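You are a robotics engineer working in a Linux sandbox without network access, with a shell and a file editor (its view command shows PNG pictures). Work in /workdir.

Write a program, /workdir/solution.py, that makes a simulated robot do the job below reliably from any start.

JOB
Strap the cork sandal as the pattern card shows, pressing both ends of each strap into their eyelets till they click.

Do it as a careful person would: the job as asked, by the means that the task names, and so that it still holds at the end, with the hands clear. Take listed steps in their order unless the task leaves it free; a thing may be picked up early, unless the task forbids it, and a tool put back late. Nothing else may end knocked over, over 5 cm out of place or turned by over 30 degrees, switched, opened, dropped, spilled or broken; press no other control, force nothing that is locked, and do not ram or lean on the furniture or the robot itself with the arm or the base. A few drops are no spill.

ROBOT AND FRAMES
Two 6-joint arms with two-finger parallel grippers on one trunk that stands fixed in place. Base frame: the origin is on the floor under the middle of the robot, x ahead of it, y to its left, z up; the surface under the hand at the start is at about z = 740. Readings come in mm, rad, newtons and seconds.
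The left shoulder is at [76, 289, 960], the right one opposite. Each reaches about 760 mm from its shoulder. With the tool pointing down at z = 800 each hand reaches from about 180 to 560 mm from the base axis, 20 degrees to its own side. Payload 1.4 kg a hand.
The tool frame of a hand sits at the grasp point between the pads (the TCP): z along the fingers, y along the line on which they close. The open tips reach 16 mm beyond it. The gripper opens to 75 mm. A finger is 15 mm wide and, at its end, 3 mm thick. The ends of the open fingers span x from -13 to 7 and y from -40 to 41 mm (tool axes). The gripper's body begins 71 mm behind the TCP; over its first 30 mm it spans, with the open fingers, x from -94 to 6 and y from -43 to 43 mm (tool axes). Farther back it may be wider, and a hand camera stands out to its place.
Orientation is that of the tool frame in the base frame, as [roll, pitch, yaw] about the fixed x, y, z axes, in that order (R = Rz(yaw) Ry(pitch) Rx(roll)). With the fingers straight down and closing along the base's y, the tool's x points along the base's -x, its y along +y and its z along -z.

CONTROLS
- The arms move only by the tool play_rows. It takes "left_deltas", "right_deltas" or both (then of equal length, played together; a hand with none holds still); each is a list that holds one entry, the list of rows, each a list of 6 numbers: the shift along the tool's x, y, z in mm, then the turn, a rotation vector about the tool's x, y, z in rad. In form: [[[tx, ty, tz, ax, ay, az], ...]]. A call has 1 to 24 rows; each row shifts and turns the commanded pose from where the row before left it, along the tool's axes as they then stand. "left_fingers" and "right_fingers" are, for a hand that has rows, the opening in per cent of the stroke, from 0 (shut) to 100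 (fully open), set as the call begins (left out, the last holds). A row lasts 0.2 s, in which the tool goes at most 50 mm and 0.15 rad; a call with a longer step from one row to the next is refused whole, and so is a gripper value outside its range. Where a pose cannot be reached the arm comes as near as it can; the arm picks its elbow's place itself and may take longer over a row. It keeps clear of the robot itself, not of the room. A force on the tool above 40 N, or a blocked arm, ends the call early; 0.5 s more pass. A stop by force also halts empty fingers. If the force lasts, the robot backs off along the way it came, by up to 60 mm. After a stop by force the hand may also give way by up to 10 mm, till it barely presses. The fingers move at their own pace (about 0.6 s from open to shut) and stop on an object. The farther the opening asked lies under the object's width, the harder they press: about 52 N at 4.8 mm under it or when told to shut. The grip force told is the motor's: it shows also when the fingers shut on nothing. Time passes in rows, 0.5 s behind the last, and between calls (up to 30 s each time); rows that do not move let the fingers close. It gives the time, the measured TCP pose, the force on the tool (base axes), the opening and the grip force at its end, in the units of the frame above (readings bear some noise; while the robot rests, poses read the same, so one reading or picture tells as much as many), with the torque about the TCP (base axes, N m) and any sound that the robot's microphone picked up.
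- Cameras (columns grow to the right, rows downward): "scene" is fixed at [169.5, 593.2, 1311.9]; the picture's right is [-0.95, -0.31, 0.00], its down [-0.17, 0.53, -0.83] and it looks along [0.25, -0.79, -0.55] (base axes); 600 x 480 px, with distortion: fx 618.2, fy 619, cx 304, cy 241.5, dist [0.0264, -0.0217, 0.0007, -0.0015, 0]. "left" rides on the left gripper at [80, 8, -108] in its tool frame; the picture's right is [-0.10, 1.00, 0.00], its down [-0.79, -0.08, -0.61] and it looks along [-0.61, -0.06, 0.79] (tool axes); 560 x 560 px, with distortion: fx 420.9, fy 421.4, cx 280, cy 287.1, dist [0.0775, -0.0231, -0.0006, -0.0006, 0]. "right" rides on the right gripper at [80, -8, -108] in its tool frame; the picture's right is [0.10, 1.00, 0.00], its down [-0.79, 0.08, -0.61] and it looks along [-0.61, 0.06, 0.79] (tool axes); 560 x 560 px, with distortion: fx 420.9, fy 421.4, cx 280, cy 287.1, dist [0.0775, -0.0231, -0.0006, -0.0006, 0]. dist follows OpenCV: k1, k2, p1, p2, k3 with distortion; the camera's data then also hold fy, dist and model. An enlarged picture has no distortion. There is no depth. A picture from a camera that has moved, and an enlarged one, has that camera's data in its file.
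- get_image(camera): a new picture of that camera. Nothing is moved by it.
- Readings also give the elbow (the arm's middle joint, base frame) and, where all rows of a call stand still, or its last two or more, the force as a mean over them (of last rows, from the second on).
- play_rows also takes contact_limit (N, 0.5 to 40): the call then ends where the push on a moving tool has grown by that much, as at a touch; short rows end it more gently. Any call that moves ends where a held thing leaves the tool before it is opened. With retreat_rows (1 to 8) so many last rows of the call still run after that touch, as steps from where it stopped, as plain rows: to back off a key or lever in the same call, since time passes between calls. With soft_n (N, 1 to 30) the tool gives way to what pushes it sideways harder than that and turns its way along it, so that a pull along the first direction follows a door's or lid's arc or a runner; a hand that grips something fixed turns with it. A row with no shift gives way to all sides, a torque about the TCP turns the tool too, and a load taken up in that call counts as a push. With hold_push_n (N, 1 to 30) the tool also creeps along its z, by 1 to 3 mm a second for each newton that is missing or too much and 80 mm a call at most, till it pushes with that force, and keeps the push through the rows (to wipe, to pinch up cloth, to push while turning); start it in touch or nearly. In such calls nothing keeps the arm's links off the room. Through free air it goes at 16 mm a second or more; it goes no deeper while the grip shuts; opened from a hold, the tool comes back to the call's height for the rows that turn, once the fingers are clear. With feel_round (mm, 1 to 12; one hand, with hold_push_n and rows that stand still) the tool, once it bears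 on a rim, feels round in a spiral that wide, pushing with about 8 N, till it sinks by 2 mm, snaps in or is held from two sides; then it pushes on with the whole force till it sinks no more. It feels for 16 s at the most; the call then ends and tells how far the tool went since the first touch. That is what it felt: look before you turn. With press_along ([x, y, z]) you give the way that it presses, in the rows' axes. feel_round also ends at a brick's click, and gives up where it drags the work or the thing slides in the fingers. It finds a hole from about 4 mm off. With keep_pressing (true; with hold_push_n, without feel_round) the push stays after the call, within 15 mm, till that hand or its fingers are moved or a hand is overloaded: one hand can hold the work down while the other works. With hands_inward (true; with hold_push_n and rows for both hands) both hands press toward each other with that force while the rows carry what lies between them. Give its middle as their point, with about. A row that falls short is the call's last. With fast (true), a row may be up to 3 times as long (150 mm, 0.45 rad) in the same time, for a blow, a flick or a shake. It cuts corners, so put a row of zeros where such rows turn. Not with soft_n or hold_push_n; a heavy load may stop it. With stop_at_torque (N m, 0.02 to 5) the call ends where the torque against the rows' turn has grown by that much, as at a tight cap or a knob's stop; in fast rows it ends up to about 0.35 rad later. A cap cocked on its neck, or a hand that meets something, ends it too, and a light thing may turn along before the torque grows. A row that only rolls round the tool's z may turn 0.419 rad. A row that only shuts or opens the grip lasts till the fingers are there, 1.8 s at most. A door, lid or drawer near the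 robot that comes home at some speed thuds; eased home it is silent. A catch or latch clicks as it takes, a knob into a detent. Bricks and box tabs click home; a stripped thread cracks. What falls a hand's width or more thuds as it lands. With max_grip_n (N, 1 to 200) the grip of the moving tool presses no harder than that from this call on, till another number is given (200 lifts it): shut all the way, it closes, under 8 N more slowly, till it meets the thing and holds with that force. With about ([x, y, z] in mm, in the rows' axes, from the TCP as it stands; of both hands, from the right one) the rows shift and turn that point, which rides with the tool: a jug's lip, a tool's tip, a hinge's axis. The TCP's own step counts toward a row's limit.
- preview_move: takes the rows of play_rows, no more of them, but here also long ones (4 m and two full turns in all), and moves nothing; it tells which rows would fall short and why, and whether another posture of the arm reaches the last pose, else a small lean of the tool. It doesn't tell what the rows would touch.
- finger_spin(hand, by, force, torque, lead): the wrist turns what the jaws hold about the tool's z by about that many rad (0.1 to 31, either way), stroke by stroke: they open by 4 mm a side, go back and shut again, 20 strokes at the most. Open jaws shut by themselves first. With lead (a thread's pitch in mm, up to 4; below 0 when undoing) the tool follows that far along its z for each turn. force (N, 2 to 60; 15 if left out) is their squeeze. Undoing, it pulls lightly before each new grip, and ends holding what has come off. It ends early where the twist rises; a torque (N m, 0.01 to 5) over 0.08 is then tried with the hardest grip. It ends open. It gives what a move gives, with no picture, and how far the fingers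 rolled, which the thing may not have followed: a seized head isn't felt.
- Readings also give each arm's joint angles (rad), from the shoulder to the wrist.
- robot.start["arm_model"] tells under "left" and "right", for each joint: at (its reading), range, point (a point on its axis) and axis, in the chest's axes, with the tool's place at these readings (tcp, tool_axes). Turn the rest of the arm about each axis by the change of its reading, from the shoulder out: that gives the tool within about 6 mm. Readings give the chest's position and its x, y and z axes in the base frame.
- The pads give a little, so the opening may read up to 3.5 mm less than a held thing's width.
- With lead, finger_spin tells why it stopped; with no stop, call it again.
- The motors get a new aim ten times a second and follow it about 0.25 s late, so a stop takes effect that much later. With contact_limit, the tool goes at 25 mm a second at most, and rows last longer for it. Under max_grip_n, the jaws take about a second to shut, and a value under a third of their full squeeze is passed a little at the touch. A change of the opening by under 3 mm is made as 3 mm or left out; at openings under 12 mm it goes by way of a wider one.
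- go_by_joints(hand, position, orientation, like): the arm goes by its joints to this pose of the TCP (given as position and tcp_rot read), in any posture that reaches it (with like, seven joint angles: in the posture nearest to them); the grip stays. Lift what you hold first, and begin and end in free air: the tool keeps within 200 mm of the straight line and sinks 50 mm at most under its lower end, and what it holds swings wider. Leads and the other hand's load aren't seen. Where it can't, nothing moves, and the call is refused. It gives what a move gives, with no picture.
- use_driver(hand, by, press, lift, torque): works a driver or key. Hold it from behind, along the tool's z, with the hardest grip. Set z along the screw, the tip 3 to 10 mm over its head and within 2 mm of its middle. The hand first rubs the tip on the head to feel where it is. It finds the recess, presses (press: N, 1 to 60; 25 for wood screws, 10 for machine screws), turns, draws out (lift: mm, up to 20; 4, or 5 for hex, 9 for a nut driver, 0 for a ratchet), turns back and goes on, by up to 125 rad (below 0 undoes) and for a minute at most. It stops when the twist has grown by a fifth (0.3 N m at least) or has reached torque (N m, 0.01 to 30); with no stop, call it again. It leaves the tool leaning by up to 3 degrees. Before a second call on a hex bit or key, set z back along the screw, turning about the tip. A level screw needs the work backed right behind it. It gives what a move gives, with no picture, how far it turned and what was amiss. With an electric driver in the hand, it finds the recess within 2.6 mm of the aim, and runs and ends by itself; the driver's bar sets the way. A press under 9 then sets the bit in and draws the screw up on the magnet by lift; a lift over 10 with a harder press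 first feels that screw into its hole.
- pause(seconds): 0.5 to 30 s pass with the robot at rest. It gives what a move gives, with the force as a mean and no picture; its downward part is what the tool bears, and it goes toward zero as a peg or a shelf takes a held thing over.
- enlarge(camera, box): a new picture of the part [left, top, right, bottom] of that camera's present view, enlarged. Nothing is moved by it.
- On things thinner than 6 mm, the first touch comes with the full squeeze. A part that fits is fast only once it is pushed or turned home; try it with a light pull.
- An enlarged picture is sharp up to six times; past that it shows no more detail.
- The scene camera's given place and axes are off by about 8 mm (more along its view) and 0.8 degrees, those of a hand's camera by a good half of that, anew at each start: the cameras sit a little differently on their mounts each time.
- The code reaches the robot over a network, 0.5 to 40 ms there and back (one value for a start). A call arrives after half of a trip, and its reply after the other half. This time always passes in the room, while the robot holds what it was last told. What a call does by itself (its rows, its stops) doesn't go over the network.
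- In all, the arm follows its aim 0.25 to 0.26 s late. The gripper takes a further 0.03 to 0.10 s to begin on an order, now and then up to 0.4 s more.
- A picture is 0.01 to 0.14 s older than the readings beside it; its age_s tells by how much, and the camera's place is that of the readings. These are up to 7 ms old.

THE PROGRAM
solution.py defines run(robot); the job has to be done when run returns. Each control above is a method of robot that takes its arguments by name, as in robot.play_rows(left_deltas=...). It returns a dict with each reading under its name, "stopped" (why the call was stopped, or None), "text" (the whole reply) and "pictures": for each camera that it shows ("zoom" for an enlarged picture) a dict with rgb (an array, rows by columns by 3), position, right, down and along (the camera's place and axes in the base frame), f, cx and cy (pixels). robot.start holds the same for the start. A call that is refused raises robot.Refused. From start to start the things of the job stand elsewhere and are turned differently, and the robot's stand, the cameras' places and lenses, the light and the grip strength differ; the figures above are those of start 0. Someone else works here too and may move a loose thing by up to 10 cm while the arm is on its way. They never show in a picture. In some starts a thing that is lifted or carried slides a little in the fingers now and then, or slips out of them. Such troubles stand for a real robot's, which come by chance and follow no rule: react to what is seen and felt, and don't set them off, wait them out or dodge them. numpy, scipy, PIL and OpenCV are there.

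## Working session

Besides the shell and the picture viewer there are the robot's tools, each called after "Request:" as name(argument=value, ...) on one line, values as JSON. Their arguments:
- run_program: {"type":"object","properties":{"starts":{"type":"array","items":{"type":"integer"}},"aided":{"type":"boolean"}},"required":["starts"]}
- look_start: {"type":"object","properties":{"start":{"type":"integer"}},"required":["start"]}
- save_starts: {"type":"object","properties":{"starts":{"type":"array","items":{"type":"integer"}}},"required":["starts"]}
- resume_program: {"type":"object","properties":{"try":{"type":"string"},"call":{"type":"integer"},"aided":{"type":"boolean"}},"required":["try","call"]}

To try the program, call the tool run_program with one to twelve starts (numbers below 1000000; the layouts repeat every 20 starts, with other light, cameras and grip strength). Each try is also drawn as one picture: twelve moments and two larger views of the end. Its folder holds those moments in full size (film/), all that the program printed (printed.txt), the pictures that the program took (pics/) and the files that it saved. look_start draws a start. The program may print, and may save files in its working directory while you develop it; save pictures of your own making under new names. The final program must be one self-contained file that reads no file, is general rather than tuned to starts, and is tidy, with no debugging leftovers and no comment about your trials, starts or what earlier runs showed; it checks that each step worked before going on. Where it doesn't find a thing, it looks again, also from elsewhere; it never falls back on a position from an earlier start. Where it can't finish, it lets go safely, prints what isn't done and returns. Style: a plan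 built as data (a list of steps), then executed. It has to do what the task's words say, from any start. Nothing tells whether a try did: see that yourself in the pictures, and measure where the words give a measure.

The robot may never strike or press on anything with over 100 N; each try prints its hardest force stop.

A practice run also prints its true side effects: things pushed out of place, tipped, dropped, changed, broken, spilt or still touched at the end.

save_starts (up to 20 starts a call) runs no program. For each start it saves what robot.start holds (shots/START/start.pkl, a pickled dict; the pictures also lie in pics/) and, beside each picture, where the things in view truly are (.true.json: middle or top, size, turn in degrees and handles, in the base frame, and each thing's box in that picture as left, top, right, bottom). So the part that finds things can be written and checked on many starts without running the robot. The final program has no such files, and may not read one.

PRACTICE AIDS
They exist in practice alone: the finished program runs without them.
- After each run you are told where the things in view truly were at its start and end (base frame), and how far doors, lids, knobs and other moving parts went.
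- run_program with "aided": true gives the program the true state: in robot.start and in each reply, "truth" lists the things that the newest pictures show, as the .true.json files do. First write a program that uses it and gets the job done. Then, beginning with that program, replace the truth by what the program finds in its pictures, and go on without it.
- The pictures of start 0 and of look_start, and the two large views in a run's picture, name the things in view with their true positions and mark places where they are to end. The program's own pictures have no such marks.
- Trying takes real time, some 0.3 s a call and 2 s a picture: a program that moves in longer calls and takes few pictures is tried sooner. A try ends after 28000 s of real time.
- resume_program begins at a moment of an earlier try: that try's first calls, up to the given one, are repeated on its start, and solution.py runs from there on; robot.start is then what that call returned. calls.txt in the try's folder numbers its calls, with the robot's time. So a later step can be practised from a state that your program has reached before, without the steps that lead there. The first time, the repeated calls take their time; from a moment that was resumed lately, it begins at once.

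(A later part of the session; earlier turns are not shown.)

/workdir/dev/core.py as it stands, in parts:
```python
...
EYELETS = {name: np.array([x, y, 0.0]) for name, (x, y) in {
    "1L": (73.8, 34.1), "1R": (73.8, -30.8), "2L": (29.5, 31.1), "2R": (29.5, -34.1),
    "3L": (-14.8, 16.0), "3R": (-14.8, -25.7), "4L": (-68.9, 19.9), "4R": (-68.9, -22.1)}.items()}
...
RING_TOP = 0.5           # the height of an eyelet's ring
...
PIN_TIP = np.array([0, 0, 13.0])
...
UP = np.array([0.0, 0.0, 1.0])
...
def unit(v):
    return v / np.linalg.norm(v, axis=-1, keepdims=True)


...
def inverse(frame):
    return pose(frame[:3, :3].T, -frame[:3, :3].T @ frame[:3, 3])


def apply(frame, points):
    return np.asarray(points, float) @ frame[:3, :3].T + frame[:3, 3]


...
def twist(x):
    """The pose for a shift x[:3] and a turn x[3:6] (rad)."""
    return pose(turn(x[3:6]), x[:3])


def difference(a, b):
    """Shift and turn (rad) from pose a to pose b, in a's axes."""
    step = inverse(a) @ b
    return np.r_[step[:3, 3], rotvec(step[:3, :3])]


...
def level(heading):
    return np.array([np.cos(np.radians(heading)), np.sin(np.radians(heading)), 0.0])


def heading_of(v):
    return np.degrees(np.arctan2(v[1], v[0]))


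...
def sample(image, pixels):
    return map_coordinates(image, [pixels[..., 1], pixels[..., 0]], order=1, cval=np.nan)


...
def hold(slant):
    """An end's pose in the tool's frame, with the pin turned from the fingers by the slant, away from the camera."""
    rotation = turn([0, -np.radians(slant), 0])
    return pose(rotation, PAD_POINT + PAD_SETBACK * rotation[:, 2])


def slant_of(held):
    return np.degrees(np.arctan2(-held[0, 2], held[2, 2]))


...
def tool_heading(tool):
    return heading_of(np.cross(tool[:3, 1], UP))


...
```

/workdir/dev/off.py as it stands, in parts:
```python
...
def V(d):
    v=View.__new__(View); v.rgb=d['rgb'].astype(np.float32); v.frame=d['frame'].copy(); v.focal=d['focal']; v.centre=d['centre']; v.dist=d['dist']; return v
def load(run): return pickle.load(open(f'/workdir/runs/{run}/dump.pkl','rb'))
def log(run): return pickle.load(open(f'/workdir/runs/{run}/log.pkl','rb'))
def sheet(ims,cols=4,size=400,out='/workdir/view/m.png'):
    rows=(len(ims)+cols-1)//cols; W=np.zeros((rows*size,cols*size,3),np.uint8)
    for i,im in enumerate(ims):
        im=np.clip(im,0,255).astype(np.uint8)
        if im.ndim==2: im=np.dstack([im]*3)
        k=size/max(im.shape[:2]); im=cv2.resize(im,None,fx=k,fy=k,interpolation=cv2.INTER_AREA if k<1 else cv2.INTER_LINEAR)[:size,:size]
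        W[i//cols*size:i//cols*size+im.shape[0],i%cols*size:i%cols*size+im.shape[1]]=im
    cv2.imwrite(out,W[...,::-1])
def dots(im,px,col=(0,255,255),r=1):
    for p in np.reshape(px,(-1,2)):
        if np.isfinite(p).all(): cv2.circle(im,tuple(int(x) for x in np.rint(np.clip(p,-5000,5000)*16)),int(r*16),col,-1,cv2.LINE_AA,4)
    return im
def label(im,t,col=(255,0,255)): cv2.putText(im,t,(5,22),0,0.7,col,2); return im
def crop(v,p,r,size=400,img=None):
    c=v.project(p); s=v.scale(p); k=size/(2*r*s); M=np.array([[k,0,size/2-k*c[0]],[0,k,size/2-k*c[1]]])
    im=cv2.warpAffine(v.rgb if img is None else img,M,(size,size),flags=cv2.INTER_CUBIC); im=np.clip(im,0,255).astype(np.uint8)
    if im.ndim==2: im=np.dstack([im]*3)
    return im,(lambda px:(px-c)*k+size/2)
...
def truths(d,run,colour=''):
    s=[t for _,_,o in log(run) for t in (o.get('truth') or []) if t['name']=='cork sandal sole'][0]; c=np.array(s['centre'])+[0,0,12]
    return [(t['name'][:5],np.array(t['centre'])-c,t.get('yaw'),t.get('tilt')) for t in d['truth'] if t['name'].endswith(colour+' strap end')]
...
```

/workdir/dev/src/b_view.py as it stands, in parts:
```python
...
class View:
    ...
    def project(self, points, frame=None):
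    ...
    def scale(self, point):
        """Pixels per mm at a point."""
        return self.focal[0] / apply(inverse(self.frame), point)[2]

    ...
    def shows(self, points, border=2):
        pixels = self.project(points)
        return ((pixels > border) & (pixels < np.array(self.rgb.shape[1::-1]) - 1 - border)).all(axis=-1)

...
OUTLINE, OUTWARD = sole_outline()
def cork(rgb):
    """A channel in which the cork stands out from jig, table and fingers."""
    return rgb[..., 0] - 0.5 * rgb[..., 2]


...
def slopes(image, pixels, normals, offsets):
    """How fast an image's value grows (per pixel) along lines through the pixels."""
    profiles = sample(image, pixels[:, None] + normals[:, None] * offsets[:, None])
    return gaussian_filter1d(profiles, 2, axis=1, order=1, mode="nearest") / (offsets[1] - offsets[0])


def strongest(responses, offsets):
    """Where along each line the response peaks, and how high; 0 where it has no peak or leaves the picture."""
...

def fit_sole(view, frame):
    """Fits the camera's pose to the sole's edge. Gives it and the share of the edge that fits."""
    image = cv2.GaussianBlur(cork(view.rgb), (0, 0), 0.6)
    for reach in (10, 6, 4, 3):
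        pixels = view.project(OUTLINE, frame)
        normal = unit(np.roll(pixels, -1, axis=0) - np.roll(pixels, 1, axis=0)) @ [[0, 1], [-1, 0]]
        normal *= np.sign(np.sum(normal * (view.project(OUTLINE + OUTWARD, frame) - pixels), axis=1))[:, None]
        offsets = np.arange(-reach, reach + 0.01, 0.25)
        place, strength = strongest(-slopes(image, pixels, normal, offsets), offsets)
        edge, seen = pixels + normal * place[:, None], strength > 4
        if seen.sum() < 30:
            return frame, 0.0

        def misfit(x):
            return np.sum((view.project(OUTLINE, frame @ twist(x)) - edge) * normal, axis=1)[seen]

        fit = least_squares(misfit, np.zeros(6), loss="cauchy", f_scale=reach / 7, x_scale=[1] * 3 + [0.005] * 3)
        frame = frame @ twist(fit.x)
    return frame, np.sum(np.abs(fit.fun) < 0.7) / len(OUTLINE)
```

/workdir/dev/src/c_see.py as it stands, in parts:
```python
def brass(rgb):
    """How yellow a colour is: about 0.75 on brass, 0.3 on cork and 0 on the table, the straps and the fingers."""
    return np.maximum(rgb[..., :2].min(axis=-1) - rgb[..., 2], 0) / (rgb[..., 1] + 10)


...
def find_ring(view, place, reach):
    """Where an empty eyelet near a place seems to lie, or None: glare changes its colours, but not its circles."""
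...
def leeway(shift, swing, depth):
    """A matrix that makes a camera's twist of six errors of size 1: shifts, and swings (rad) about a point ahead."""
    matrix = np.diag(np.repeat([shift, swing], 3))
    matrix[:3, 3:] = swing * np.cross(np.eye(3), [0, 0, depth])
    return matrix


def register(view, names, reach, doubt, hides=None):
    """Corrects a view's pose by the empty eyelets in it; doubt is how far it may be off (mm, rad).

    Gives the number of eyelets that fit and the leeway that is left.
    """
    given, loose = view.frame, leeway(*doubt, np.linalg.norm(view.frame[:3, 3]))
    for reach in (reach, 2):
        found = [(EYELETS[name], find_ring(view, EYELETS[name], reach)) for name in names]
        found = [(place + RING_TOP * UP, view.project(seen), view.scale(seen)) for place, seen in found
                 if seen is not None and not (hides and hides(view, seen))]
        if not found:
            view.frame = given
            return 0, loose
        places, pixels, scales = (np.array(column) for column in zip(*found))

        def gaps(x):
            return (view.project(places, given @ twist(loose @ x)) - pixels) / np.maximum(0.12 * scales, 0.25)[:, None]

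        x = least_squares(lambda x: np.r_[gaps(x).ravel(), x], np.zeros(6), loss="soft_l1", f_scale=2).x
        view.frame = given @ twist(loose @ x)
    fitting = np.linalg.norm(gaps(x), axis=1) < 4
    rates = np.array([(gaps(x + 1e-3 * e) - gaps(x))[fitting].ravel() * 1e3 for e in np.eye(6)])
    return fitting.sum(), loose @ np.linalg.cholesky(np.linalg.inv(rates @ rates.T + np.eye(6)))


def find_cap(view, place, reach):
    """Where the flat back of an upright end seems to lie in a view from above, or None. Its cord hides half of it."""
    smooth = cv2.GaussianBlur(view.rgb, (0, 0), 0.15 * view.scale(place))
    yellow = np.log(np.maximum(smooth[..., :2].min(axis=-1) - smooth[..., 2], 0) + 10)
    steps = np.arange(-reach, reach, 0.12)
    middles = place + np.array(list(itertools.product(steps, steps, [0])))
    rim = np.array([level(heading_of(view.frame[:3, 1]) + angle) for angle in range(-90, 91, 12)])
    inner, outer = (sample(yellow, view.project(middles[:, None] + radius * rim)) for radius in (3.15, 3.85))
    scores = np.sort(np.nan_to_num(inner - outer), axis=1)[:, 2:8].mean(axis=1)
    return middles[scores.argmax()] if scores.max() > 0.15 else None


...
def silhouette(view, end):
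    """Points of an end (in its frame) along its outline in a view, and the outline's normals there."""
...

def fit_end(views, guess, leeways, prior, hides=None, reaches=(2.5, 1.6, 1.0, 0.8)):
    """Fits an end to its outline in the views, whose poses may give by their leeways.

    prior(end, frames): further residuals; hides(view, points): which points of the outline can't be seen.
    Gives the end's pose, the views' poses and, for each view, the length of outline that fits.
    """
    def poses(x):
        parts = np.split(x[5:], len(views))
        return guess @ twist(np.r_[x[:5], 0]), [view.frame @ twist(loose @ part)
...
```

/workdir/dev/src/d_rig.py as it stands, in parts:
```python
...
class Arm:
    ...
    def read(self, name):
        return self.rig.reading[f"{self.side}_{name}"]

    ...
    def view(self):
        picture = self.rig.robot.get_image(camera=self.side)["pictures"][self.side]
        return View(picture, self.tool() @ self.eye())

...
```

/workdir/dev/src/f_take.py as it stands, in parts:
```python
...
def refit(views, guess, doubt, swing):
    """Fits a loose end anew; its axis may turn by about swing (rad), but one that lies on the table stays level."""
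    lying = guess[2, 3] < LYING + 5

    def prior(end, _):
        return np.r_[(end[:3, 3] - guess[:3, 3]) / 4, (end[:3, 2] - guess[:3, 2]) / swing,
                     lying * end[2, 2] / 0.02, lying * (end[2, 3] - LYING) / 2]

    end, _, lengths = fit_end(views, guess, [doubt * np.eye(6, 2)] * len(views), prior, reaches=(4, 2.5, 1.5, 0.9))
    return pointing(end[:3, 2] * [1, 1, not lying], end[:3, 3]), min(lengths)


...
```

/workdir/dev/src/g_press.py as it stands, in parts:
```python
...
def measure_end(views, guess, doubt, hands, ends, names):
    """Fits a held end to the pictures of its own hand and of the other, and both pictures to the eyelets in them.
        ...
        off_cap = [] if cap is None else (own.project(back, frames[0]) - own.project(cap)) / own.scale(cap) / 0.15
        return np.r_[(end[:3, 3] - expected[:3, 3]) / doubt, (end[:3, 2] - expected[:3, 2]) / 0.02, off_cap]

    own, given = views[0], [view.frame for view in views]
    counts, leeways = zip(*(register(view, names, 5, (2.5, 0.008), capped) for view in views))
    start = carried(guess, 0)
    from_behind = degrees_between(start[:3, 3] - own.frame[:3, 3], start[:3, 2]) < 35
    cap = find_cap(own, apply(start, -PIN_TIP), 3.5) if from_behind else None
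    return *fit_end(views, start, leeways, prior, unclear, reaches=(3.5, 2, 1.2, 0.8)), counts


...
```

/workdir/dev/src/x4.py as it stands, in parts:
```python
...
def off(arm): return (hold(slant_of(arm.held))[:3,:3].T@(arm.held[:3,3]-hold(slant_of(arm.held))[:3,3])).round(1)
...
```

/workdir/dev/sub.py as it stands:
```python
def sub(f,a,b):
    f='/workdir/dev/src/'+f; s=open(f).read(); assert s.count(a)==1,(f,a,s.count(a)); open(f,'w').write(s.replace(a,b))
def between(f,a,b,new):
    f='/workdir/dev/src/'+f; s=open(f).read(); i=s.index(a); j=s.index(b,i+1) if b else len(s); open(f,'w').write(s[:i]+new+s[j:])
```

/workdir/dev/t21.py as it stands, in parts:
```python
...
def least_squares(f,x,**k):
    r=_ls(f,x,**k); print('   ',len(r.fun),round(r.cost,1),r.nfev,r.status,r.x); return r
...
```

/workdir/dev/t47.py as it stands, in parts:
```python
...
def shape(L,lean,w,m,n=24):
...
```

```bash
cd /workdir && cat > /tmp/e.py <<'E'
exec(open('/workdir/dev/sub.py').read())
between('b_view.py','def fit_sole(view, frame):','@@END@@','') if False else None
s=open('/workdir/dev/src/b_view.py').read()
i=s.index('def fit_sole(view, frame):')
s=s[:i]+'''def tempered(gaps, soft):
    """Residuals that count ever less once they are larger than soft."""
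    return np.sign(gaps) * np.sqrt(np.log1p((gaps / soft) ** 2)) * soft


def sole_edge(view, frame, reach, blur):
    """The points of the outline near which the sole's edge shows, and its normals and pixels there (all in pixels)."""
    pixels = view.project(OUTLINE, frame)
    normals = unit(np.roll(pixels, -1, axis=0) - np.roll(pixels, 1, axis=0)) @ [[0, 1], [-1, 0]]
    normals *= np.sign(np.sum(normals * (view.project(OUTLINE + OUTWARD, frame) - pixels), axis=1))[:, None]
    image, offsets = cv2.GaussianBlur(cork(view.rgb), (0, 0), blur), np.arange(-reach, reach + 0.01, 0.4 * blur)
    place, strength = strongest(-slopes(image, pixels, normals, offsets), offsets)
    seen = strength * blur > 2.4
    return OUTLINE[seen], normals[seen], (pixels + normals * place[:, None])[seen]


def fit_sole(view, frame):
    """Fits the camera's pose to the sole's edge. Gives it and the share of the edge that fits."""
    for reach in (10, 6, 4, 3):
        points, normals, edge = sole_edge(view, frame, reach, 0.6)
        if len(points) < 30:
            return frame, 0.0

        def misfit(x):
            return np.sum((view.project(points, frame @ twist(x)) - edge) * normals, axis=1)

        fit = least_squares(misfit, np.zeros(6), loss="cauchy", f_scale=reach / 7, x_scale=[1] * 3 + [0.005] * 3)
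        frame = frame @ twist(fit.x)
    return frame, np.sum(np.abs(fit.fun) < 0.7) / len(OUTLINE)
'''
open('/workdir/dev/src/b_view.py','w').write(s)
s=open('/workdir/dev/src/c_see.py').read()
i=s.index('def register('); j=s.index('def find_cap(')
s=s[:i]+'''def register(view, names, reach, doubt, hides=None):
    """Corrects a view's pose by the empty eyelets and the sole's edge in it; doubt is how far it may be off (mm, rad).

    Gives the number of eyelets that fit and the leeway that is left.
    """
    def gaps(x):
        frame = given @ twist(loose @ x)
        return ((view.project(places, frame) - pixels) / max(0.12 * scale, 0.25),
                np.sum((view.project(points, frame) - edge) * normals, axis=1) / scale)

    def misfit(x):
        rings, edges = gaps(x)
        return np.r_[tempered(rings.ravel(), 2 * reach), tempered(edges, reach / 4) / 0.9, x]

    given, x = view.frame, np.zeros(6)
    distance = view.frame[2, 3] / max(-view.frame[2, 2], 0.3)
    loose, scale = leeway(*doubt, distance), view.focal[0] / distance
    for reach in (reach, 2):
        found = [(EYELETS[name], find_ring(view, EYELETS[name], reach)) for name in names]
        found = [(place + RING_TOP * UP, seen) for place, seen in found
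                 if seen is not None and not (hides and hides(view, seen))]
        places, seen = np.moveaxis(np.reshape(found, (-1, 2, 3)), 1, 0)
        pixels = view.project(seen)
        points, normals, edge = sole_edge(view, view.frame, reach * scale, max(0.2 * scale, 0.6))
        fit = least_squares(misfit, x)
        x = fit.x
        view.frame = given @ twist(loose @ x)
    return np.sum(np.linalg.norm(gaps(x)[0], axis=1) < 4), loose @ np.linalg.cholesky(np.linalg.inv(fit.jac.T @ fit.jac))


'''+s[j:]
open('/workdir/dev/src/c_see.py','w').write(s)
E
cat dev/sub.py; python3 /tmp/e.py; cat dev/t43.py
```

```text
def sub(f,a,b):
    f='/workdir/dev/src/'+f; s=open(f).read(); assert s.count(a)==1,(f,a,s.count(a)); open(f,'w').write(s.replace(a,b))
def between(f,a,b,new):
    f='/workdir/dev/src/'+f; s=open(f).read(); i=s.index(a); j=s.index(b,i+1) if b else len(s); open(f,'w').write(s[:i]+new+s[j:])
exec(open('/workdir/dev/off.py').read())
ims=[]; errs=[]
_fc=find_cap; CAP=[None]
def find_cap(*a): CAP[0]=_fc(*a); return CAP[0]
for run in sys.argv[1:]:
    for d in load(run):
        if d['name']!='measure_end': continue
        views=[V(v) for v in d['args'][0]]; guess,doubt,hands,ends,names=d['args'][1:]
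        hands=sorted(hands,key=lambda h:np.linalg.norm(h[0][:3,3]-guess[:3,3])); CAP[0]=None
        t0=time.time(); e,fr,l,c=measure_end(views,guess,2,hands,ends,names)
        t=min(truths(d,run),key=lambda t:np.linalg.norm(t[1]-e[:3,3])); old=d['out'][0]
        print(run,d['n'],'new',(e[:3,3]-t[1]).round(1),'old',(old[:3,3]-t[1]).round(1),np.degrees(e[:2,2]).round(),t[3],np.round(l),np.array(c),np.array(d['out'][-1]),'cap' if CAP[0] is not None else '','%.1fs'%(time.time()-t0))
        if CAP[0] is not None:
            v=views[0]; im,f=crop(v,CAP[0],10,200); im=np.clip(im*(200/np.percentile(im,95)),0,255).astype(np.uint8)
            dots(im,f(v.project(CAP[0]+[(3.5*np.cos(a),3.5*np.sin(a),0) for a in np.arange(10)*np.pi/5])),(255,0,255),r=1); ims.append(label(im,str(d['n'])))
sheet(ims,8,200)
```

```bash
cd /workdir && cat > /tmp/e.py <<'E'
exec(open('/workdir/dev/sub.py').read())
sub('b_view.py','apply(inverse(self.frame), point)[2]','apply(inverse(self.frame), point)[..., 2]')
sub('c_see.py','''    given, x = view.frame, np.zeros(6)
    distance = view.frame[2, 3] / max(-view.frame[2, 2], 0.3)
    loose, scale = leeway(*doubt, distance), view.focal[0] / distance
''','''    given, x, shown = view.frame, np.zeros(6), view.shows(OUTLINE)
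    scale = abs(np.median(view.scale(OUTLINE[shown] if shown.any() else OUTLINE)))
    loose = leeway(*doubt, view.focal[0] / scale)
''')
between('c_see.py','def fit_end(',None,'''def fit_end(views, guess, leeways, prior, reaches, hides=None, swell=0.0):
    """Fits an end to its outline in the views, whose poses may give by their leeways.

    prior(end, frames): further residuals; hides(view, points): which points of the outline can't be seen;
    swell: by what share the end may seem too large or too small.
    Gives the end's pose, the views' poses and, for each view, the length of outline that fits.
    """
    def poses(x):
        parts = np.split(x[6:], len(views))
        return guess @ twist(np.r_[x[:5], 0]), [view.frame @ twist(loose @ part)
                                                for view, loose, part in zip(views, leeways, parts)]

    def gaps(x):
        (end, frames), size = poses(x), 1 + swell * x[5]
        return [np.sum((view.project(apply(end, size * points), frame) - edge) * normals, axis=1) / scale
                for view, frame, scale, (points, normals, edge) in zip(views, frames, scales, edges)]

    def misfit(x):
        return np.r_[tempered(np.concatenate(gaps(x)), reach / 4) / 0.3, x[5:], prior(*poses(x))]

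    scales = [view.scale(guess[:3, 3]) for view in views]
    images = [[cv2.GaussianBlur(image, (0, 0), max(0.6, 0.1 * scale))
               for image in (brass(view.rgb), np.log(view.rgb.mean(axis=-1) + 20))]
              for view, scale in zip(views, scales)]
    x = np.zeros(6 + sum(loose.shape[1] for loose in leeways))
    for reach in reaches:
        (end, frames), edges = poses(x), []
        for view, frame, image, scale in zip(views, frames, images, scales):
            points, normals = silhouette(view, end)
            pixels = view.project(apply(end, points), frame)
            offsets = np.arange(-1, 1.001, 0.1 / reach) * max(reach * scale, 2.5)
            yellow, bright = (slopes(channel, pixels, normals, offsets) for channel in image)
            place, strength = strongest(np.maximum(-yellow, 0) + 0.35 * np.abs(bright), offsets)
            seen = strength * max(0.6 * scale, 2.5) > 0.1
            if hides:
                seen &= ~hides(view, apply(end, points))
            edges.append((points[seen], normals[seen], (pixels + normals * place[:, None])[seen]))
        x = least_squares(misfit, x, x_scale=np.r_[1, 1, 1, 0.1, 0.1, np.ones(len(x) - 5)], ftol=1e-4).x
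    return *poses(x), [0.7 * np.sum(np.abs(gap) < max(0.3, 0.7 / scale)) for gap, scale in zip(gaps(x), scales)]
''')
sub('g_press.py','fit_end(views, start, leeways, prior, unclear, reaches=(3.5, 2, 1.2, 0.8))','fit_end(views, start, leeways, prior, (3.5, 2, 1.2, 0.8), unclear, 0.05)')
sub('f_take.py','prior, reaches=(4, 2.5, 1.5, 0.9))','prior, (4, 2.5, 1.5, 0.9))')
E
python3 /tmp/e.py; dev/b.sh x4.py; cat > dev/t51.py <<'E'
exec(open('/workdir/dev/off.py').read())
errs=[]; verbose='-v' in sys.argv
for run in [a for a in sys.argv[1:] if a!='-v']:
    for d in load(run):
        if d['name']!='measure_end': continue
        views=[V(v) for v in d['args'][0]]; guess,doubt,hands,ends,names=d['args'][1:]
        t0=time.time(); e,fr,l,c=measure_end(views,guess,doubt,hands,ends,names)
        t=min(truths(d,run),key=lambda t:np.linalg.norm(t[1]-e[:3,3])); old=d['out'][0]
        name=min(EYELETS,key=lambda k:np.linalg.norm(EYELETS[k]-e[:3,3]))
        errs.append(np.r_[e[:3,3]-t[1],old[:3,3]-t[1]])
        if verbose or np.linalg.norm(errs[-1][:3])>1.8 or np.linalg.norm(errs[-1][3:])>2.5: print(run,d['n'],name,'new',(e[:3,3]-t[1]).round(1),'old',(old[:3,3]-t[1]).round(1),np.degrees(e[:2,2]).round(),t[3],np.round(l),np.array(c),np.array(d['out'][-1]),'%.1fs'%(time.time()-t0))
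errs=np.array(errs); print(len(errs),'median',np.median(errs,axis=0),'p90',np.percentile(np.abs(errs),90,axis=0))
E
time python3 dev/t51.py 032_start{41,43,44,46,47,52}
```

```text
1652 ../../solution.py
032_start43 223 1L new [-0.9 -1.7 -0.3] old [-0.7 -1.7 -0.1] [-0. -0.] 1 [54. 43.] [3 1] [3 1] 0.4s
032_start43 402 1R new [-0.9 -1.2  0.2] old [-0.3 -2.5 -0.3] [-0. -0.] 0 [ 0. 32.] [0 1] [0 1] 0.3s
032_start43 408 1R new [-1.3 -1.8  0.6] old [-1.4 -1.6  0.7] [0. 0.] 0 [ 0. 29.] [0 1] [0 1] 0.5s
032_start46 154 1L new [-0.9 -1.9  0.2] old [-0.6 -1.9  0.2] [ 1. -1.] 3 [35. 31.] [3 2] [3 2] 0.4s
032_start47 633 4L new [ 0.8 -0.3 -0.6] old [ 1.6  2.4 -0.7] [ 1. -1.] 0 [ 0. 47.] [2 1] [2 1] 0.4s
032_start47 636 4L new [ 0.3  3.5 -1.7] old [ 0.2  3.4 -1.4] [-2. -2.] 1 [ 0. 21.] [1 2] [1 2] 0.5s
032_start47 641 4L new [-0.6  5.1 -1.8] old [-0.9  6.5 -2.1] [ 1. -1.] 3 [ 0. 29.] [0 2] [0 2] 0.4s
032_start47 646 4L new [-0.3  5.4 -1.6] old [-0.3  5.6 -1.6] [ 0. -1.] 2 [ 0. 34.] [1 2] [1 2] 0.4s
032_start47 671 4L new [-0.7  5.7 -1.8] old [-0.8  6.3 -1.8] [ 0. -1.] 2 [ 0. 34.] [0 2] [0 2] 0.4s
032_start47 685 4L new [-0.5  5.6 -2.3] old [-0.9  7.8 -2.8] [0. 0.] 3 [ 0. 32.] [0 2] [0 2] 0.4s
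032_start47 688 4L new [-0.5  6.4 -2. ] old [-0.7  8.1 -2.5] [ 0. -1.] 2 [ 0. 29.] [0 2] [0 2] 0.4s
032_start47 831 4L new [ 1.5  3.7 -0.9] old [ 1.4  3.7 -0.5] [-1.  0.] 3 [ 0. 36.] [1 1] [1 1] 0.4s
032_start47 835 4L new [ 0.5  6.8 -2.9] old [ 0.6  6.3 -2.8] [-1. -2.] 2 [ 0. 26.] [1 2] [1 2] 0.5s
032_start47 839 4L new [ 0.7  8.6 -3.5] old [ 0.7  7.7 -4. ] [-2. -1.] 4 [ 0. 13.] [1 2] [1 2] 0.5s
032_start47 843 4L new [ 2.7  9.  -3. ] old [ 2.7  8.3 -2.8] [ 0. -1.] 4 [ 0. 29.] [1 2] [1 2] 0.4s
032_start47 849 4L new [ 3.4 11.8 -3.8] old [ 3.6 10.8 -3.6] [-1. -1.] 4 [ 0. 28.] [1 2] [1 2] 0.5s
032_start47 980 4L new [ 3.9 12.3 -2.7] old [ 3.  10.1 -9.1] [ 0. -1.] 5 [0. 9.] [0 1] [0 1] 0.4s
032_start47 984 4L new [ 2.6 11.  -4.1] old [ 3.1 11.7 -4. ] [ 1. -1.] 5 [ 0. 30.] [1 1] [1 1] 0.4s
032_start47 991 4L new [ 3.  13.6 -1.3] old [ 3.5 11.8 -4.8] [ 1. -1.] 5 [0. 6.] [0 1] [0 1] 0.5s
032_start47 995 4L new [ 1.2 13.3 -3.5] old [ 1.5 11.8 -3.6] [ 0. -1.] 5 [0. 6.] [0 2] [0 2] 0.4s
032_start47 1000 4L new [ 2.8 14.5 -3. ] old [ 2.8 13.2 -4.4] [ 2. -1.] 5 [ 0. 17.] [1 2] [1 2] 0.5s
032_start47 1006 4L new [ 3.1 15.5 -0.4] old [ 3.3 14.1 -4.4] [-0. -0.] 5 [ 0. 10.] [1 2] [1 2] 0.5s
032_start47 1011 4L new [ 4. 16.  0.] old [ 3.9 14.5 -4.4] [-1. -0.] 6 [0. 7.] [1 2] [1 2] 0.4s
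144 median [-0.02 -0.39  0.09  0.05 -0.38  0.21] p90 [1.21 5.29 1.14 1.28 6.08 1.74]
real	0m58.205s
user	0m57.163s
sys	0m1.060s
```

```bash
cd /workdir && cat > dev/t52.py <<'E'
exec(open('/workdir/dev/off.py').read())
ims=[]
_fc=find_cap; CAP=[None]
def find_cap(*a): CAP[0]=_fc(*a); return CAP[0]
for a in sys.argv[1:]:
    run,ns=a.split(':'); D=load(run)
    for n in ns.split(','):
        d=[d for d in D if d['name']=='measure_end' and d['n']==int(n)][0]
        views=[V(v) for v in d['args'][0]]; CAP[0]=None
        e,fr,l,c=measure_end(views,*d['args'][1:])
        print(n,[(t['name'][:11],t['centre'],t.get('tilt')) for t in d['truth'] or [] if 'sole' in t['name'] or 'jig' in t['name']],e[:3,3],CAP[0],[difference(v.frame,f)[:3] for v,f in zip(views,fr)])
        for v,f in zip(views,fr):
            v.frame=f; im=np.clip(v.rgb*(220/np.percentile(v.rgb,95)),0,255).astype(np.uint8)
            for k in d['args'][-1]: dots(im,v.project(EYELETS[k]+[(6.5*np.cos(a),6.5*np.sin(a),.5) for a in np.arange(12)*np.pi/6]),r=1.5)
            dots(im,v.project(OUTLINE),(255,0,255),r=1.5); dots(im,v.project(apply(e,silhouette(v,e)[0][::2])),(0,255,0),r=1)
            ims.append(label(im,n+' %s'%[int(c) for c in l]))
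sheet(ims,4,400)
E
python3 dev/t52.py 032_start47:633,636,646,849
```

```text
633 [('cork sandal', [334.0, 31.0, 760.0], 0)] [-64.19  37.69  24.41] None [array([0.31, 0.07, 0.09]), array([ 0.06, -0.11, -0.47])]
636 [('cork sandal', [334.0, 31.0, 760.0], 0)] [-68.72  22.54  14.34] [-67.01  23.45  28.27] [array([ 3.06, -1.89,  0.32]), array([-0.08, -0.03, -0.57])]
646 [('cork sandal', [334.0, 31.0, 760.0], 0)] [-69.32  19.37  16.37] None [array([0.33, 0.23, 0.34]), array([-0.08,  0.12, -0.38])]
849 [('cork sandal', [334.0, 32.0, 760.0], 0)] [-68.55  23.8   15.23] [-68.14  24.46  32.44] [array([0.77, 0.43, 1.29]), array([ 0.29,  0.65, -0.87])]
```

View /workdir/view/m.png

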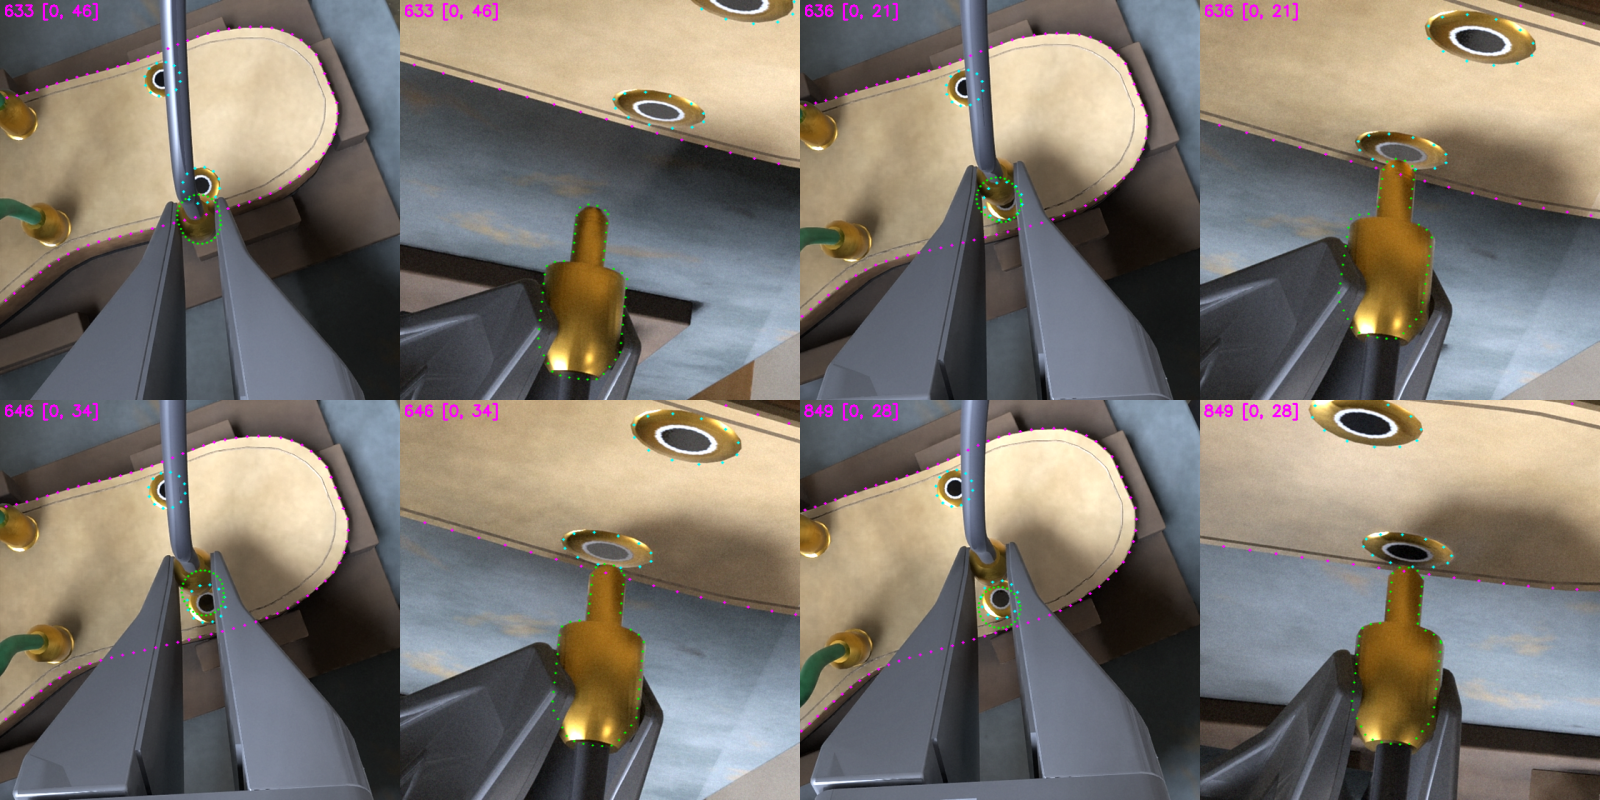

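```bash
cd /workdir && cat > dev/t53.py <<'E'
exec(open('/workdir/dev/off.py').read())
_fc=find_cap; CAP=[None]
def find_cap(*a): CAP[0]=_fc(*a); return CAP[0]
for run in sys.argv[1:]:
    last=None
    for d in load(run):
        if d['name']!='measure_end' or d['n']>700 and run[-2:]=='47': continue
        views=[V(v) for v in d['args'][0]]; guess,doubt,hands,ends,names=d['args'][1:]; given=views[0].frame; CAP[0]=None
        e,fr,l,c=measure_end(views,guess,2.5,hands,ends,names)
        tool=fr[0]@inverse(given)@hands[0][0]; held=inverse(tool)@e; s=slant_of(held)
        name=min(EYELETS,key=lambda k:np.linalg.norm(EYELETS[k]-e[:3,3]))
        t=min(truths(d,run),key=lambda t:np.linalg.norm(t[1]-e[:3,3]))
        o=hold(s)[:3,:3].T@(held[:3,3]-hold(s)[:3,3]); ot=hold(s)[:3,:3].T@(apply(inverse(tool),t[1])-hold(s)[:3,3])
        ray=e[:3,3]-fr[1][:3,3]; aside=abs((heading_of(ray)-tool_heading(tool)+90)%180-90)
        if name!=last: print('\n'+run[-2:],name,'%3d'%s,'aside %2d'%aside,end=' ')
        last=name; print('|',o[:2].round(1),ot[:2].round(1),'c' if CAP[0] is not None else '',end=' ')
E
python3 dev/t53.py 032_start{41,43,44,46,47,52} | cut -c1-190
```

```text
41 2R  44 aside 13 | [ 1.9 -0.3] [1.4 0.1] c | [ 1.7 -0.2] [ 1.8 -0.1] c | [ 1.7 -0.2] [1.7 0.1] c | [ 1.8 -0.2] [1.7 0.3] c 
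41 1L -46 aside 82 | [ 1.9 -0.2] [2.2 1.5]  | [ 1.5 -0.2] [2.5 1.3]  | [ 1.7 -0.2] [2.6 1.3]  
41 2L  45 aside 27 | [-0.2 -0.2] [-0.8 -0.3] c | [-0.2 -0.1] [-1.1 -0.3] c 
41 1R -39 aside 76 | [ 4.4 -0.3] [ 3.4 -0.8]  | [ 4.4 -0.3] [ 3.  -0.2]  
41 3R  45 aside 19 | [0.3 0.1] [1.2 0.4] c | [ 0.1 -0. ] [1.3 0.2] c | [ 0.1 -0.1] [0.8 0.5] c 
41 3L -39 aside 68 | [-1.5 -0.1] [-0.8  0.5]  | [-1.7 -0.2] [-1.3  0.5]  | [-1.  -0.2] [-1.2  0.3]  
41 4L  45 aside 23 | [ 1.5 -0.1] [1.  0.1] c | [ 1.2 -0.2] [ 1.6 -0.2] c 
41 4R -46 aside 88 | [-2.1 -0. ] [-2.7 -0.2]  | [-2.8 -0. ] [-3.6 -0. ]  
43 2R  44 aside 11 | [-0.3  0.3] [-0.1  0.2] c | [-0.4  0.1] [-0.8  0.1] c | [-0.4  0.2] [-0.3  0.4] c 
43 1L -46 aside 72 | [ 2.6 -0.3] [3.4 1.5]  | [ 3.5 -0.2] [4.1 1.5]  
43 1R  45 aside 23 | [0.5 0. ] [1.7 1. ] c | [0.5 0. ] [2.2 1.4] c 
43 2L -40 aside 84 | [ 1.6 -0.1] [2.6 0.2]  | [ 1.6 -0.1] [2.7 0.3]  
43 3R  45 aside 26 | [-0.2  0.1] [0.3 0.9] c | [-0.2  0. ] [1.2 0.1] c | [-0.3 -0. ] [0.9 0.8] c 
43 3L -39 aside 77 | [-0.1 -0.2] [ 0.4 -0.1]  | [ 0.9 -0. ] [ 1.5 -0. ]  
43 4L  45 aside 24 | [ 0.1 -0.2] [0.2 0.3] c | [ 0.2 -0.2] [-0.2  0.5] c | [-0.  -0.2] [-0.2  0.2] c 
43 4R -45 aside 87 | [1.4 0. ] [1.  0.6]  | [-0.9  0.1] [-1.8  0.8]  
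44 2R  45 aside 20 | [0.4 0.3] [-0.4  0.2] c | [0.4 0.2] [0.1 0.6] c | [0.4 0.2] [ 0.5 -0.1] c 
44 1L -47 aside 72 | [ 0.7 -0.2] [0.5 0.7]  | [ 0.9 -0.2] [0.9 0.5]  
44 2L  44 aside  1 | [ 0.1 -0.1] [-0.6  0.1] c | [ 0.  -0.2] [-0.9 -1.1] c | [-0.1 -0.3] [-0.5 -0.5] c 
44 1R -46 aside 80 | [1.7 0.1] [0.5 0.9]  | [-1.1  0.4] [-1.7  0.8]  | [-1.4  0.4] [-2.5  1. ]  | [-2.2  0.4] [-2.9  0.9]  
44 3R  45 aside 25 | [0.  0.1] [ 1.3 -0.4] c | [0.  0.1] [ 1.  -0.2] c | [-0.   0.2] [ 1.1 -0.5] c | [0.1 0.1] [ 0.8 -0. ] c 
44 3L -41 aside 82 | [-0.5 -0.3] [-0.  -0.5]  | [-0.5 -0.2] [ 0.4 -0.5]  | [-0.3 -0.1] [-0.   0.1]  
44 4L  44 aside 23 | [ 0.9 -0.5] [0.6 1.3] c | [ 0.8 -0.3] [0.6 0.9] c 
44 4R -46 aside 83 | [0.6 0.1] [0.7 0.4]  | [0.2 0.1] [0.6 0.7]  | [-2.4  0.3] [-1.6  0.9]  
46 2R  44 aside 22 | [-0.1  0.1] [-0.7  0.4] c | [-0.1  0.1] [-0.5 -0.2] c | [-0.2  0.2] [-0.2 -0.1] c 
46 1L -40 aside 83 | [ 2.9 -0.3] [4.1 0.8]  | [ 3.6 -0.3] [4.6 1.6]  
46 2L  45 aside  6 | [-0.1 -0.3] [-1.1 -0.1] c | [-0.2 -0.2] [-1.6 -0.6] c | [-0.2 -0.2] [-1.2 -0.6] c 
46 1R -40 aside 79 | [0.2 0.2] [-1.  0.]  | [-0.7  0.1] [-2.4 -0.2]  
46 3R  45 aside 26 | [-0.1  0. ] [ 1.2 -0.8] c | [-0.1  0.1] [ 0.8 -1. ] c | [-0.1  0. ] [ 0.5 -1. ] c | [-0.3  0.1] [0.9 0. ] c 
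46 3L -40 aside 88 | [ 1.  -0.2] [ 1.  -0.7]  | [ 1.8 -0.2] [ 2.2 -0.2]  | [ 1.7 -0.2] [ 2.4 -0.2]  | [ 1.6 -0.2] [ 2.2 -0.8]  
47 2R  45 aside 21 | [-0.4 -0. ] [-1.4 -0.3] c | [-0.4 -0.1] [-0.6 -0.2] c | [-0.3 -0.2] [-0.4 -0.2] c 
47 1L -46 aside 82 | [ 0.8 -0.2] [0.6 0.4]  | [ 0.3 -0.3] [0.6 0.9]  | [ 0.9 -0.3] [0.4 0.5]  
47 2L  45 aside 26 | [-0.2 -0.1] [-0.3 -0.6] c | [-0.2 -0.2] [-1.3 -0.7] c | [-0.2 -0.2] [-1.  -0.3] c | [-0.2 -0.1] [-0.8 -0.3] c 
47 1R -40 aside 77 | [ 1.5 -0.2] [ 1.5 -1.5]  | [ 0.1 -0.2] [-0.2 -1.3]  | [-0.8 -0.1] [-1.  -1.5]  | [-1.5 -0. ] [-1.9 -1.2]  
47 3R  45 aside 20 | [ 0.9 -0.4] [ 0.7 -0.8] c | [ 0.7 -0.5] [ 1.3 -1. ] c | [ 0.8 -0.2] [ 0.3 -0.2] c 
47 3L -40 aside 83 | [ 0.9 -0.3] [ 0.6 -1.2]  | [ 1.6 -0.2] [ 1.2 -1.1]  | [ 1.8 -0.1] [ 2.2 -0.7]  
47 4L  44 aside 24 | [0.2 0.1] [0.2 1. ]  | [-5.3  0.1] [-1.6 -0.6] c | [-7.  1.] [-2.1 -1. ] c | [-6.2  2. ] [-1.   0.2]  | [-6.3  2.1] [-0.9 -0.1]  | [-6.5  2. ] [-1. -0.]  | [-6.4  2.3] [
52 2R  44 aside 22 | [-0.2  0.1] [-0.7  0.5] c | [-0.2 -0. ] [-0.4  0.6] c | [-0.2 -0. ] [-0.5  0.2] c 
52 1L -45 aside 70 | [ 0.7 -0.2] [1.3 0.9]  | [ 1.1 -0.2] [2.1 1.1]  
52 2L  44 aside  2 | [ 0.4 -0.1] [-0.4 -0.5] c | [ 0.1 -0.1] [-0.9 -0.7] c | [ 0.1 -0.3] [-0.2 -0.4] c 
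52 1R -46 aside 80 | [0.6 0. ] [-0.3  1.4]  | [-2.1  0.2] [-2.7  0.8]  | [-2.7  0.2] [-3.9  1.1]  | [-3.   0.3] [-3.6  0.6]  
52 3R  45 aside 33 | [ 0.6 -0. ] [ 1.2 -0.2] c | [0.2 0.1] [1. 0.] c | [0.2 0.1] [ 1.3 -0.4] c | [0.2 0.3] [ 1.1 -0.3] c 
52 3L -46 aside 84 | [ 1.7 -0.2] [2.6 0.2]  | [ 1.  -0.1] [ 2.1 -0.9]  
52 4L  44 aside 33 | [ 0.4 -0.2] [ 0.2 -0.4] c | [ 0.3 -0.1] [-0.2 -0.4] c | [ 0.2 -0.3] [ 0.1 -0.4] c 
52 4R -46 aside 88 | [0.8 0. ] [0.3 0.2]  | [-1.1  0.1] [-1.3  0.4]  
```

```bash
cd /workdir && cat > dev/t54.py <<'E'
exec(open('/workdir/dev/off.py').read())
def cap_score(view, place, reach):
    smooth = cv2.GaussianBlur(view.rgb, (0, 0), 0.15 * view.scale(place))
    yellow = np.log(np.maximum(smooth[..., :2].min(axis=-1) - smooth[..., 2], 0) + 10)
    steps = np.arange(-reach, reach, 0.12)
    middles = place + np.array(list(itertools.product(steps, steps, [0])))
    rim = np.array([level(heading_of(view.frame[:3, 1]) + angle) for angle in range(-90, 91, 12)])
    inner, outer = (sample(yellow, view.project(middles[:, None] + radius * rim)) for radius in (3.15, 3.85))
    scores = np.sort(np.nan_to_num(inner - outer), axis=1)[:, 2:8].mean(axis=1)
    return middles[scores.argmax()],scores.max()
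ims=[]
for run in sys.argv[1:]:
    last=None;k=0
    for d in load(run):
        if d['name']!='measure_end' or d['n']>650 and run[-2:]=='47': continue
        guess,doubt,hands,ends,names=d['args'][1:]
        if slant_of(inverse(hands[0][0])@guess)<0: continue
        name=min(EYELETS,key=lambda k:np.linalg.norm(EYELETS[k]-guess[:3,3])); k=k+1 if name==last else 0; last=name
        if k>1 and not(name=='4L' and run[-2:]=='47'): continue
        v=V(d['args'][0][0]); p=apply(guess,-PIN_TIP); c,s=cap_score(v,p,3.5)
        im,f=crop(v,p,11,200); im=np.clip(im*(200/np.percentile(im,95)),0,255).astype(np.uint8)
        dots(im,f(v.project(c+[(3.5*np.cos(a),3.5*np.sin(a),0) for a in np.arange(10)*np.pi/5])),(255,0,255),r=1); ims.append(label(im,'%s %s %.2f'%(run[-2:],name,s)))
sheet(ims,8,200)
E
python3 dev/t54.py 032_start{41,43,44,46,47,52}
```

```text
(no output)
```

View /workdir/view/m.png

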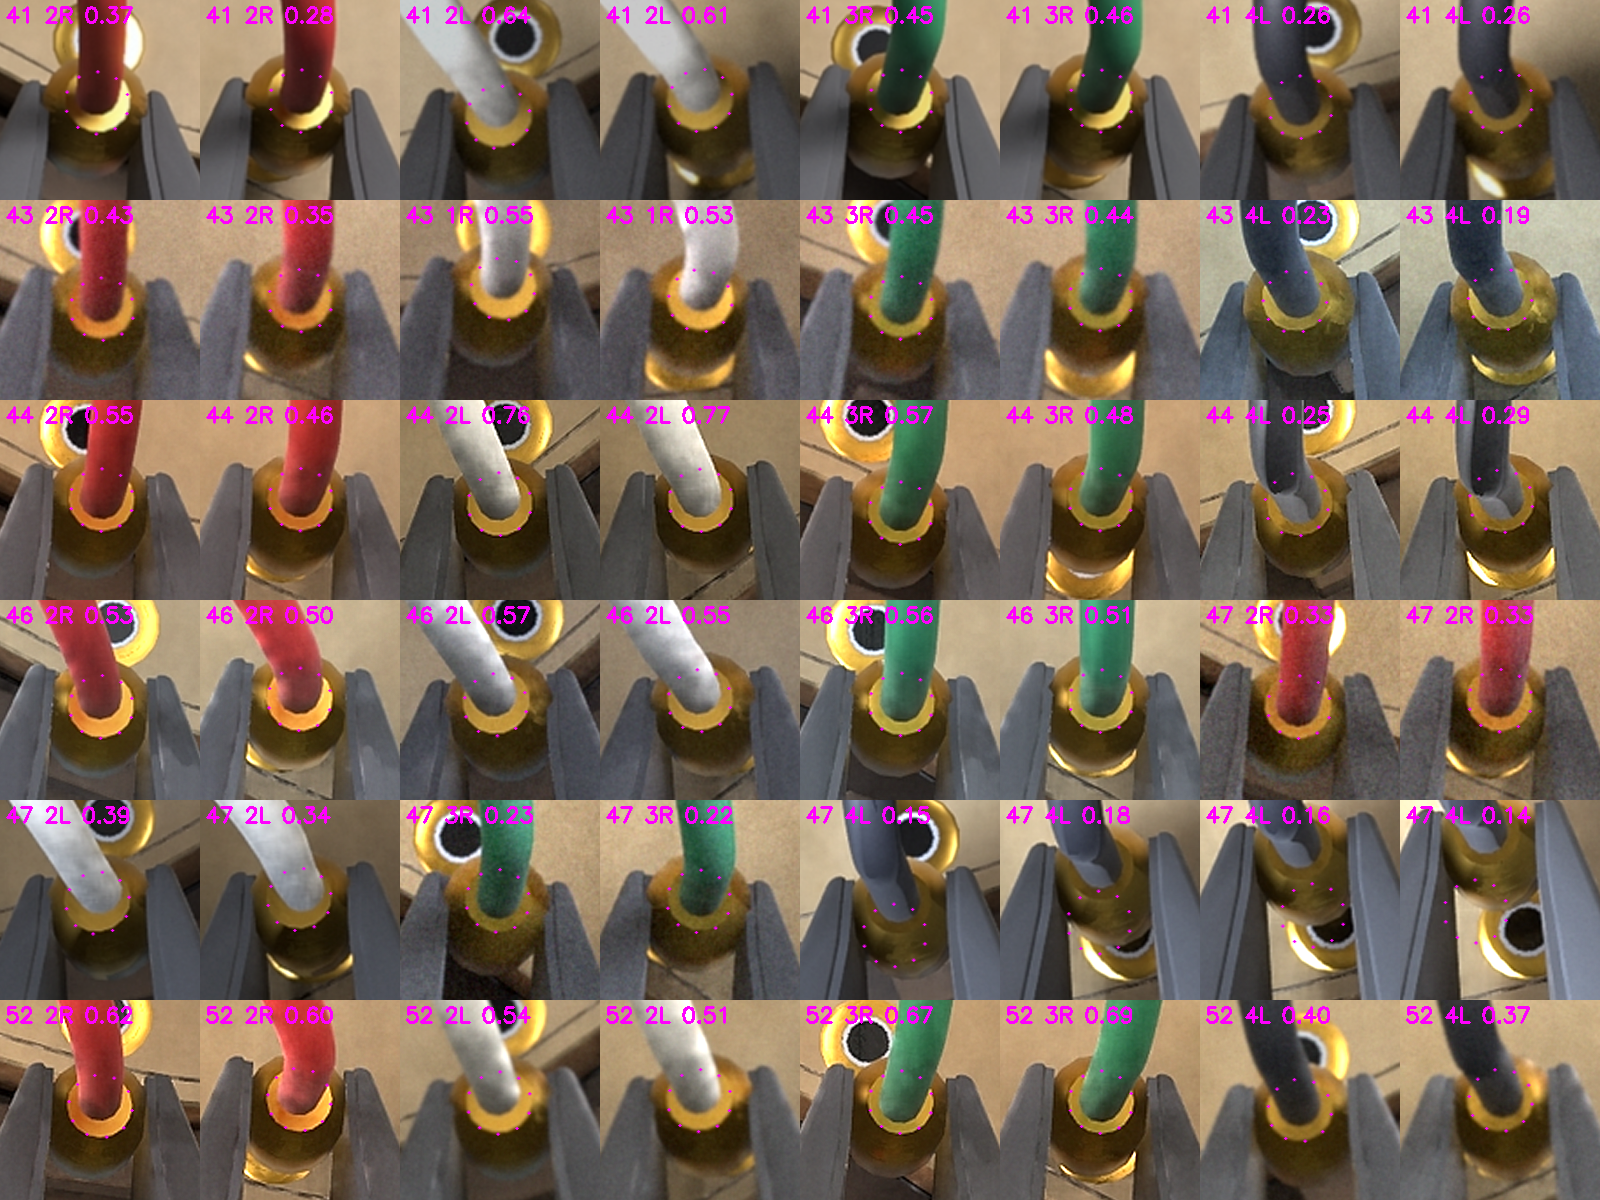

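```bash
cd /workdir && python3 - <<'E'
s=open('dev/t54.py').read()
i=s.index('def cap_score'); j=s.index('ims=[]')
s=s[:i]+'''def cap_score(view, place, reach):
    smooth = cv2.GaussianBlur(view.rgb, (0, 0), 0.15 * view.scale(place))
    yellow = np.log(np.maximum(smooth[..., :2].min(axis=-1) - smooth[..., 2], 0) + 10)
    steps = np.arange(-reach, reach, 0.12)
    middles = place + np.array(list(itertools.product(steps, steps, [0])))
    rim = np.array([level(heading_of(view.frame[:3, 1]) + angle) for angle in range(-90, 91, 12)])
    cord, inner, outer = (sample(yellow, view.project(middles[:, None] + radius * rim)) for radius in (1.5, 3.1, 3.85))
    a,b=(np.sort(np.nan_to_num(inner - x), axis=1)[:, 2:8].mean(axis=1) for x in (outer,cord))
    scores=a+0.5*b
    k=scores.argmax(); far=np.linalg.norm(middles-middles[k],axis=1)>1.2
    print('%.2f %.2f 2nd %.2f'%(a[k],b[k],scores[far].max()),(middles[k]-middles[a.argmax()])[:2].round(1),end=' | ')
    return middles[k],scores.max()
'''+s[j:].replace('cap_score(v,p,3.5)','cap_score(v,p,6.5)')
open('dev/t55.py','w').write(s)
E
python3 dev/t55.py 032_start{41,43,44,46,47,52}
```

```text
0.21 1.40 2nd 0.17 [-0.5  0.7] | 0.20 1.33 2nd 0.23 [-0.2  0.5] | 0.20 1.75 2nd 0.89 [ 0.  -0.7] | 0.39 1.45 2nd 0.39 [-0.1 -0.5] | 0.36 1.66 2nd 0.42 [-0.5  0.4] | 0.38 1.49 2nd 0.33 [-0.5  0.4] | 0.22 1.95 2nd 0.71 [5.6 6.1] | 0.25 1.68 2nd 0.10 [ 0.1 -0.2] | 0.35 1.25 2nd 0.26 [-0.2  0.4] | 0.25 1.27 2nd 0.06 [-0.4  0.5] | 0.10 1.62 2nd 0.41 [-0.4  1. ] | 0.17 1.53 2nd 0.33 [-0.1  0.8] | 0.38 1.64 2nd 0.13 [-0.1  0.4] | 0.33 1.48 2nd 0.26 [-0.2  0.4] | 0.18 1.61 2nd 0.52 [-2.3 -4.4] | 0.19 1.48 2nd 0.64 [-1.6 -6.7] | 0.56 1.30 2nd 0.28 [0. 0.] | 0.46 1.14 2nd 0.22 [-0.1  0.1] | 0.74 1.37 2nd 0.43 [ 0.  -0.1] | 0.79 1.31 2nd 0.28 [0. 0.]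 | 0.57 1.28 2nd 0.53 [-0.1  0.1] | 0.43 1.26 2nd 0.21 [-0.1  0.2] | 0.26 1.49 2nd 0.09 [-0.1 -0.1] | 0.30 1.36 2nd 0.35 [-0.1  0. ] | 0.37 1.20 2nd 0.50 [-0.2  0.4] | 0.48 1.01 2nd 0.48 [-0.1  0.1] | 0.28 1.85 2nd 0.70 [-0.4 -0.6] | 0.35 1.80 2nd 0.24 [-0.2 -0.6] | 0.56 1.70 2nd 0.58 [-0.1  0.1] | 0.45 1.85 2nd 0.19 [-0.1  0.2] | 0.33 1.35 2nd 0.14 [0.  0.2] | 0.32 1.26 2nd 0.14 [0.  0.2] | 0.23 1.75 2nd 0.16 [ 0.  -0.7] | 0.21 1.61 2nd 0.27 [-0.1 -0.5] | 0.22 1.52 2nd 0.57 [0.  0.2] | 0.17 1.51 2nd 0.06 [0.1 0.7] | 0.09 1.45 2nd 0.47 [ 0.4 -4.6] | 0.09 1.42 2nd 0.56 [ 0.2 -9.2] | 0.10 1.42 2nd 0.66 [ -0.6 -10.6] | 0.01 1.07 2nd 0.23 [-1.2 -0.6] | 0.61 1.00 2nd 0.45 [-0.1  0.1] | 0.59 1.11 2nd 0.38 [-0.1  0.1] | 0.35 1.21 2nd 0.34 [-0.2 -0.5] | 0.33 1.22 2nd 0.11 [-0.1 -0.6] | 0.65 1.74 2nd 0.47 [-0.2  0.1] | 0.68 1.35 2nd 0.26 [0.  0.1] | 0.34 1.09 2nd 0.11 [-0.1 -0.2] | 0.35 1.11 2nd 0.07 [-0.1 -0.1] | 
```

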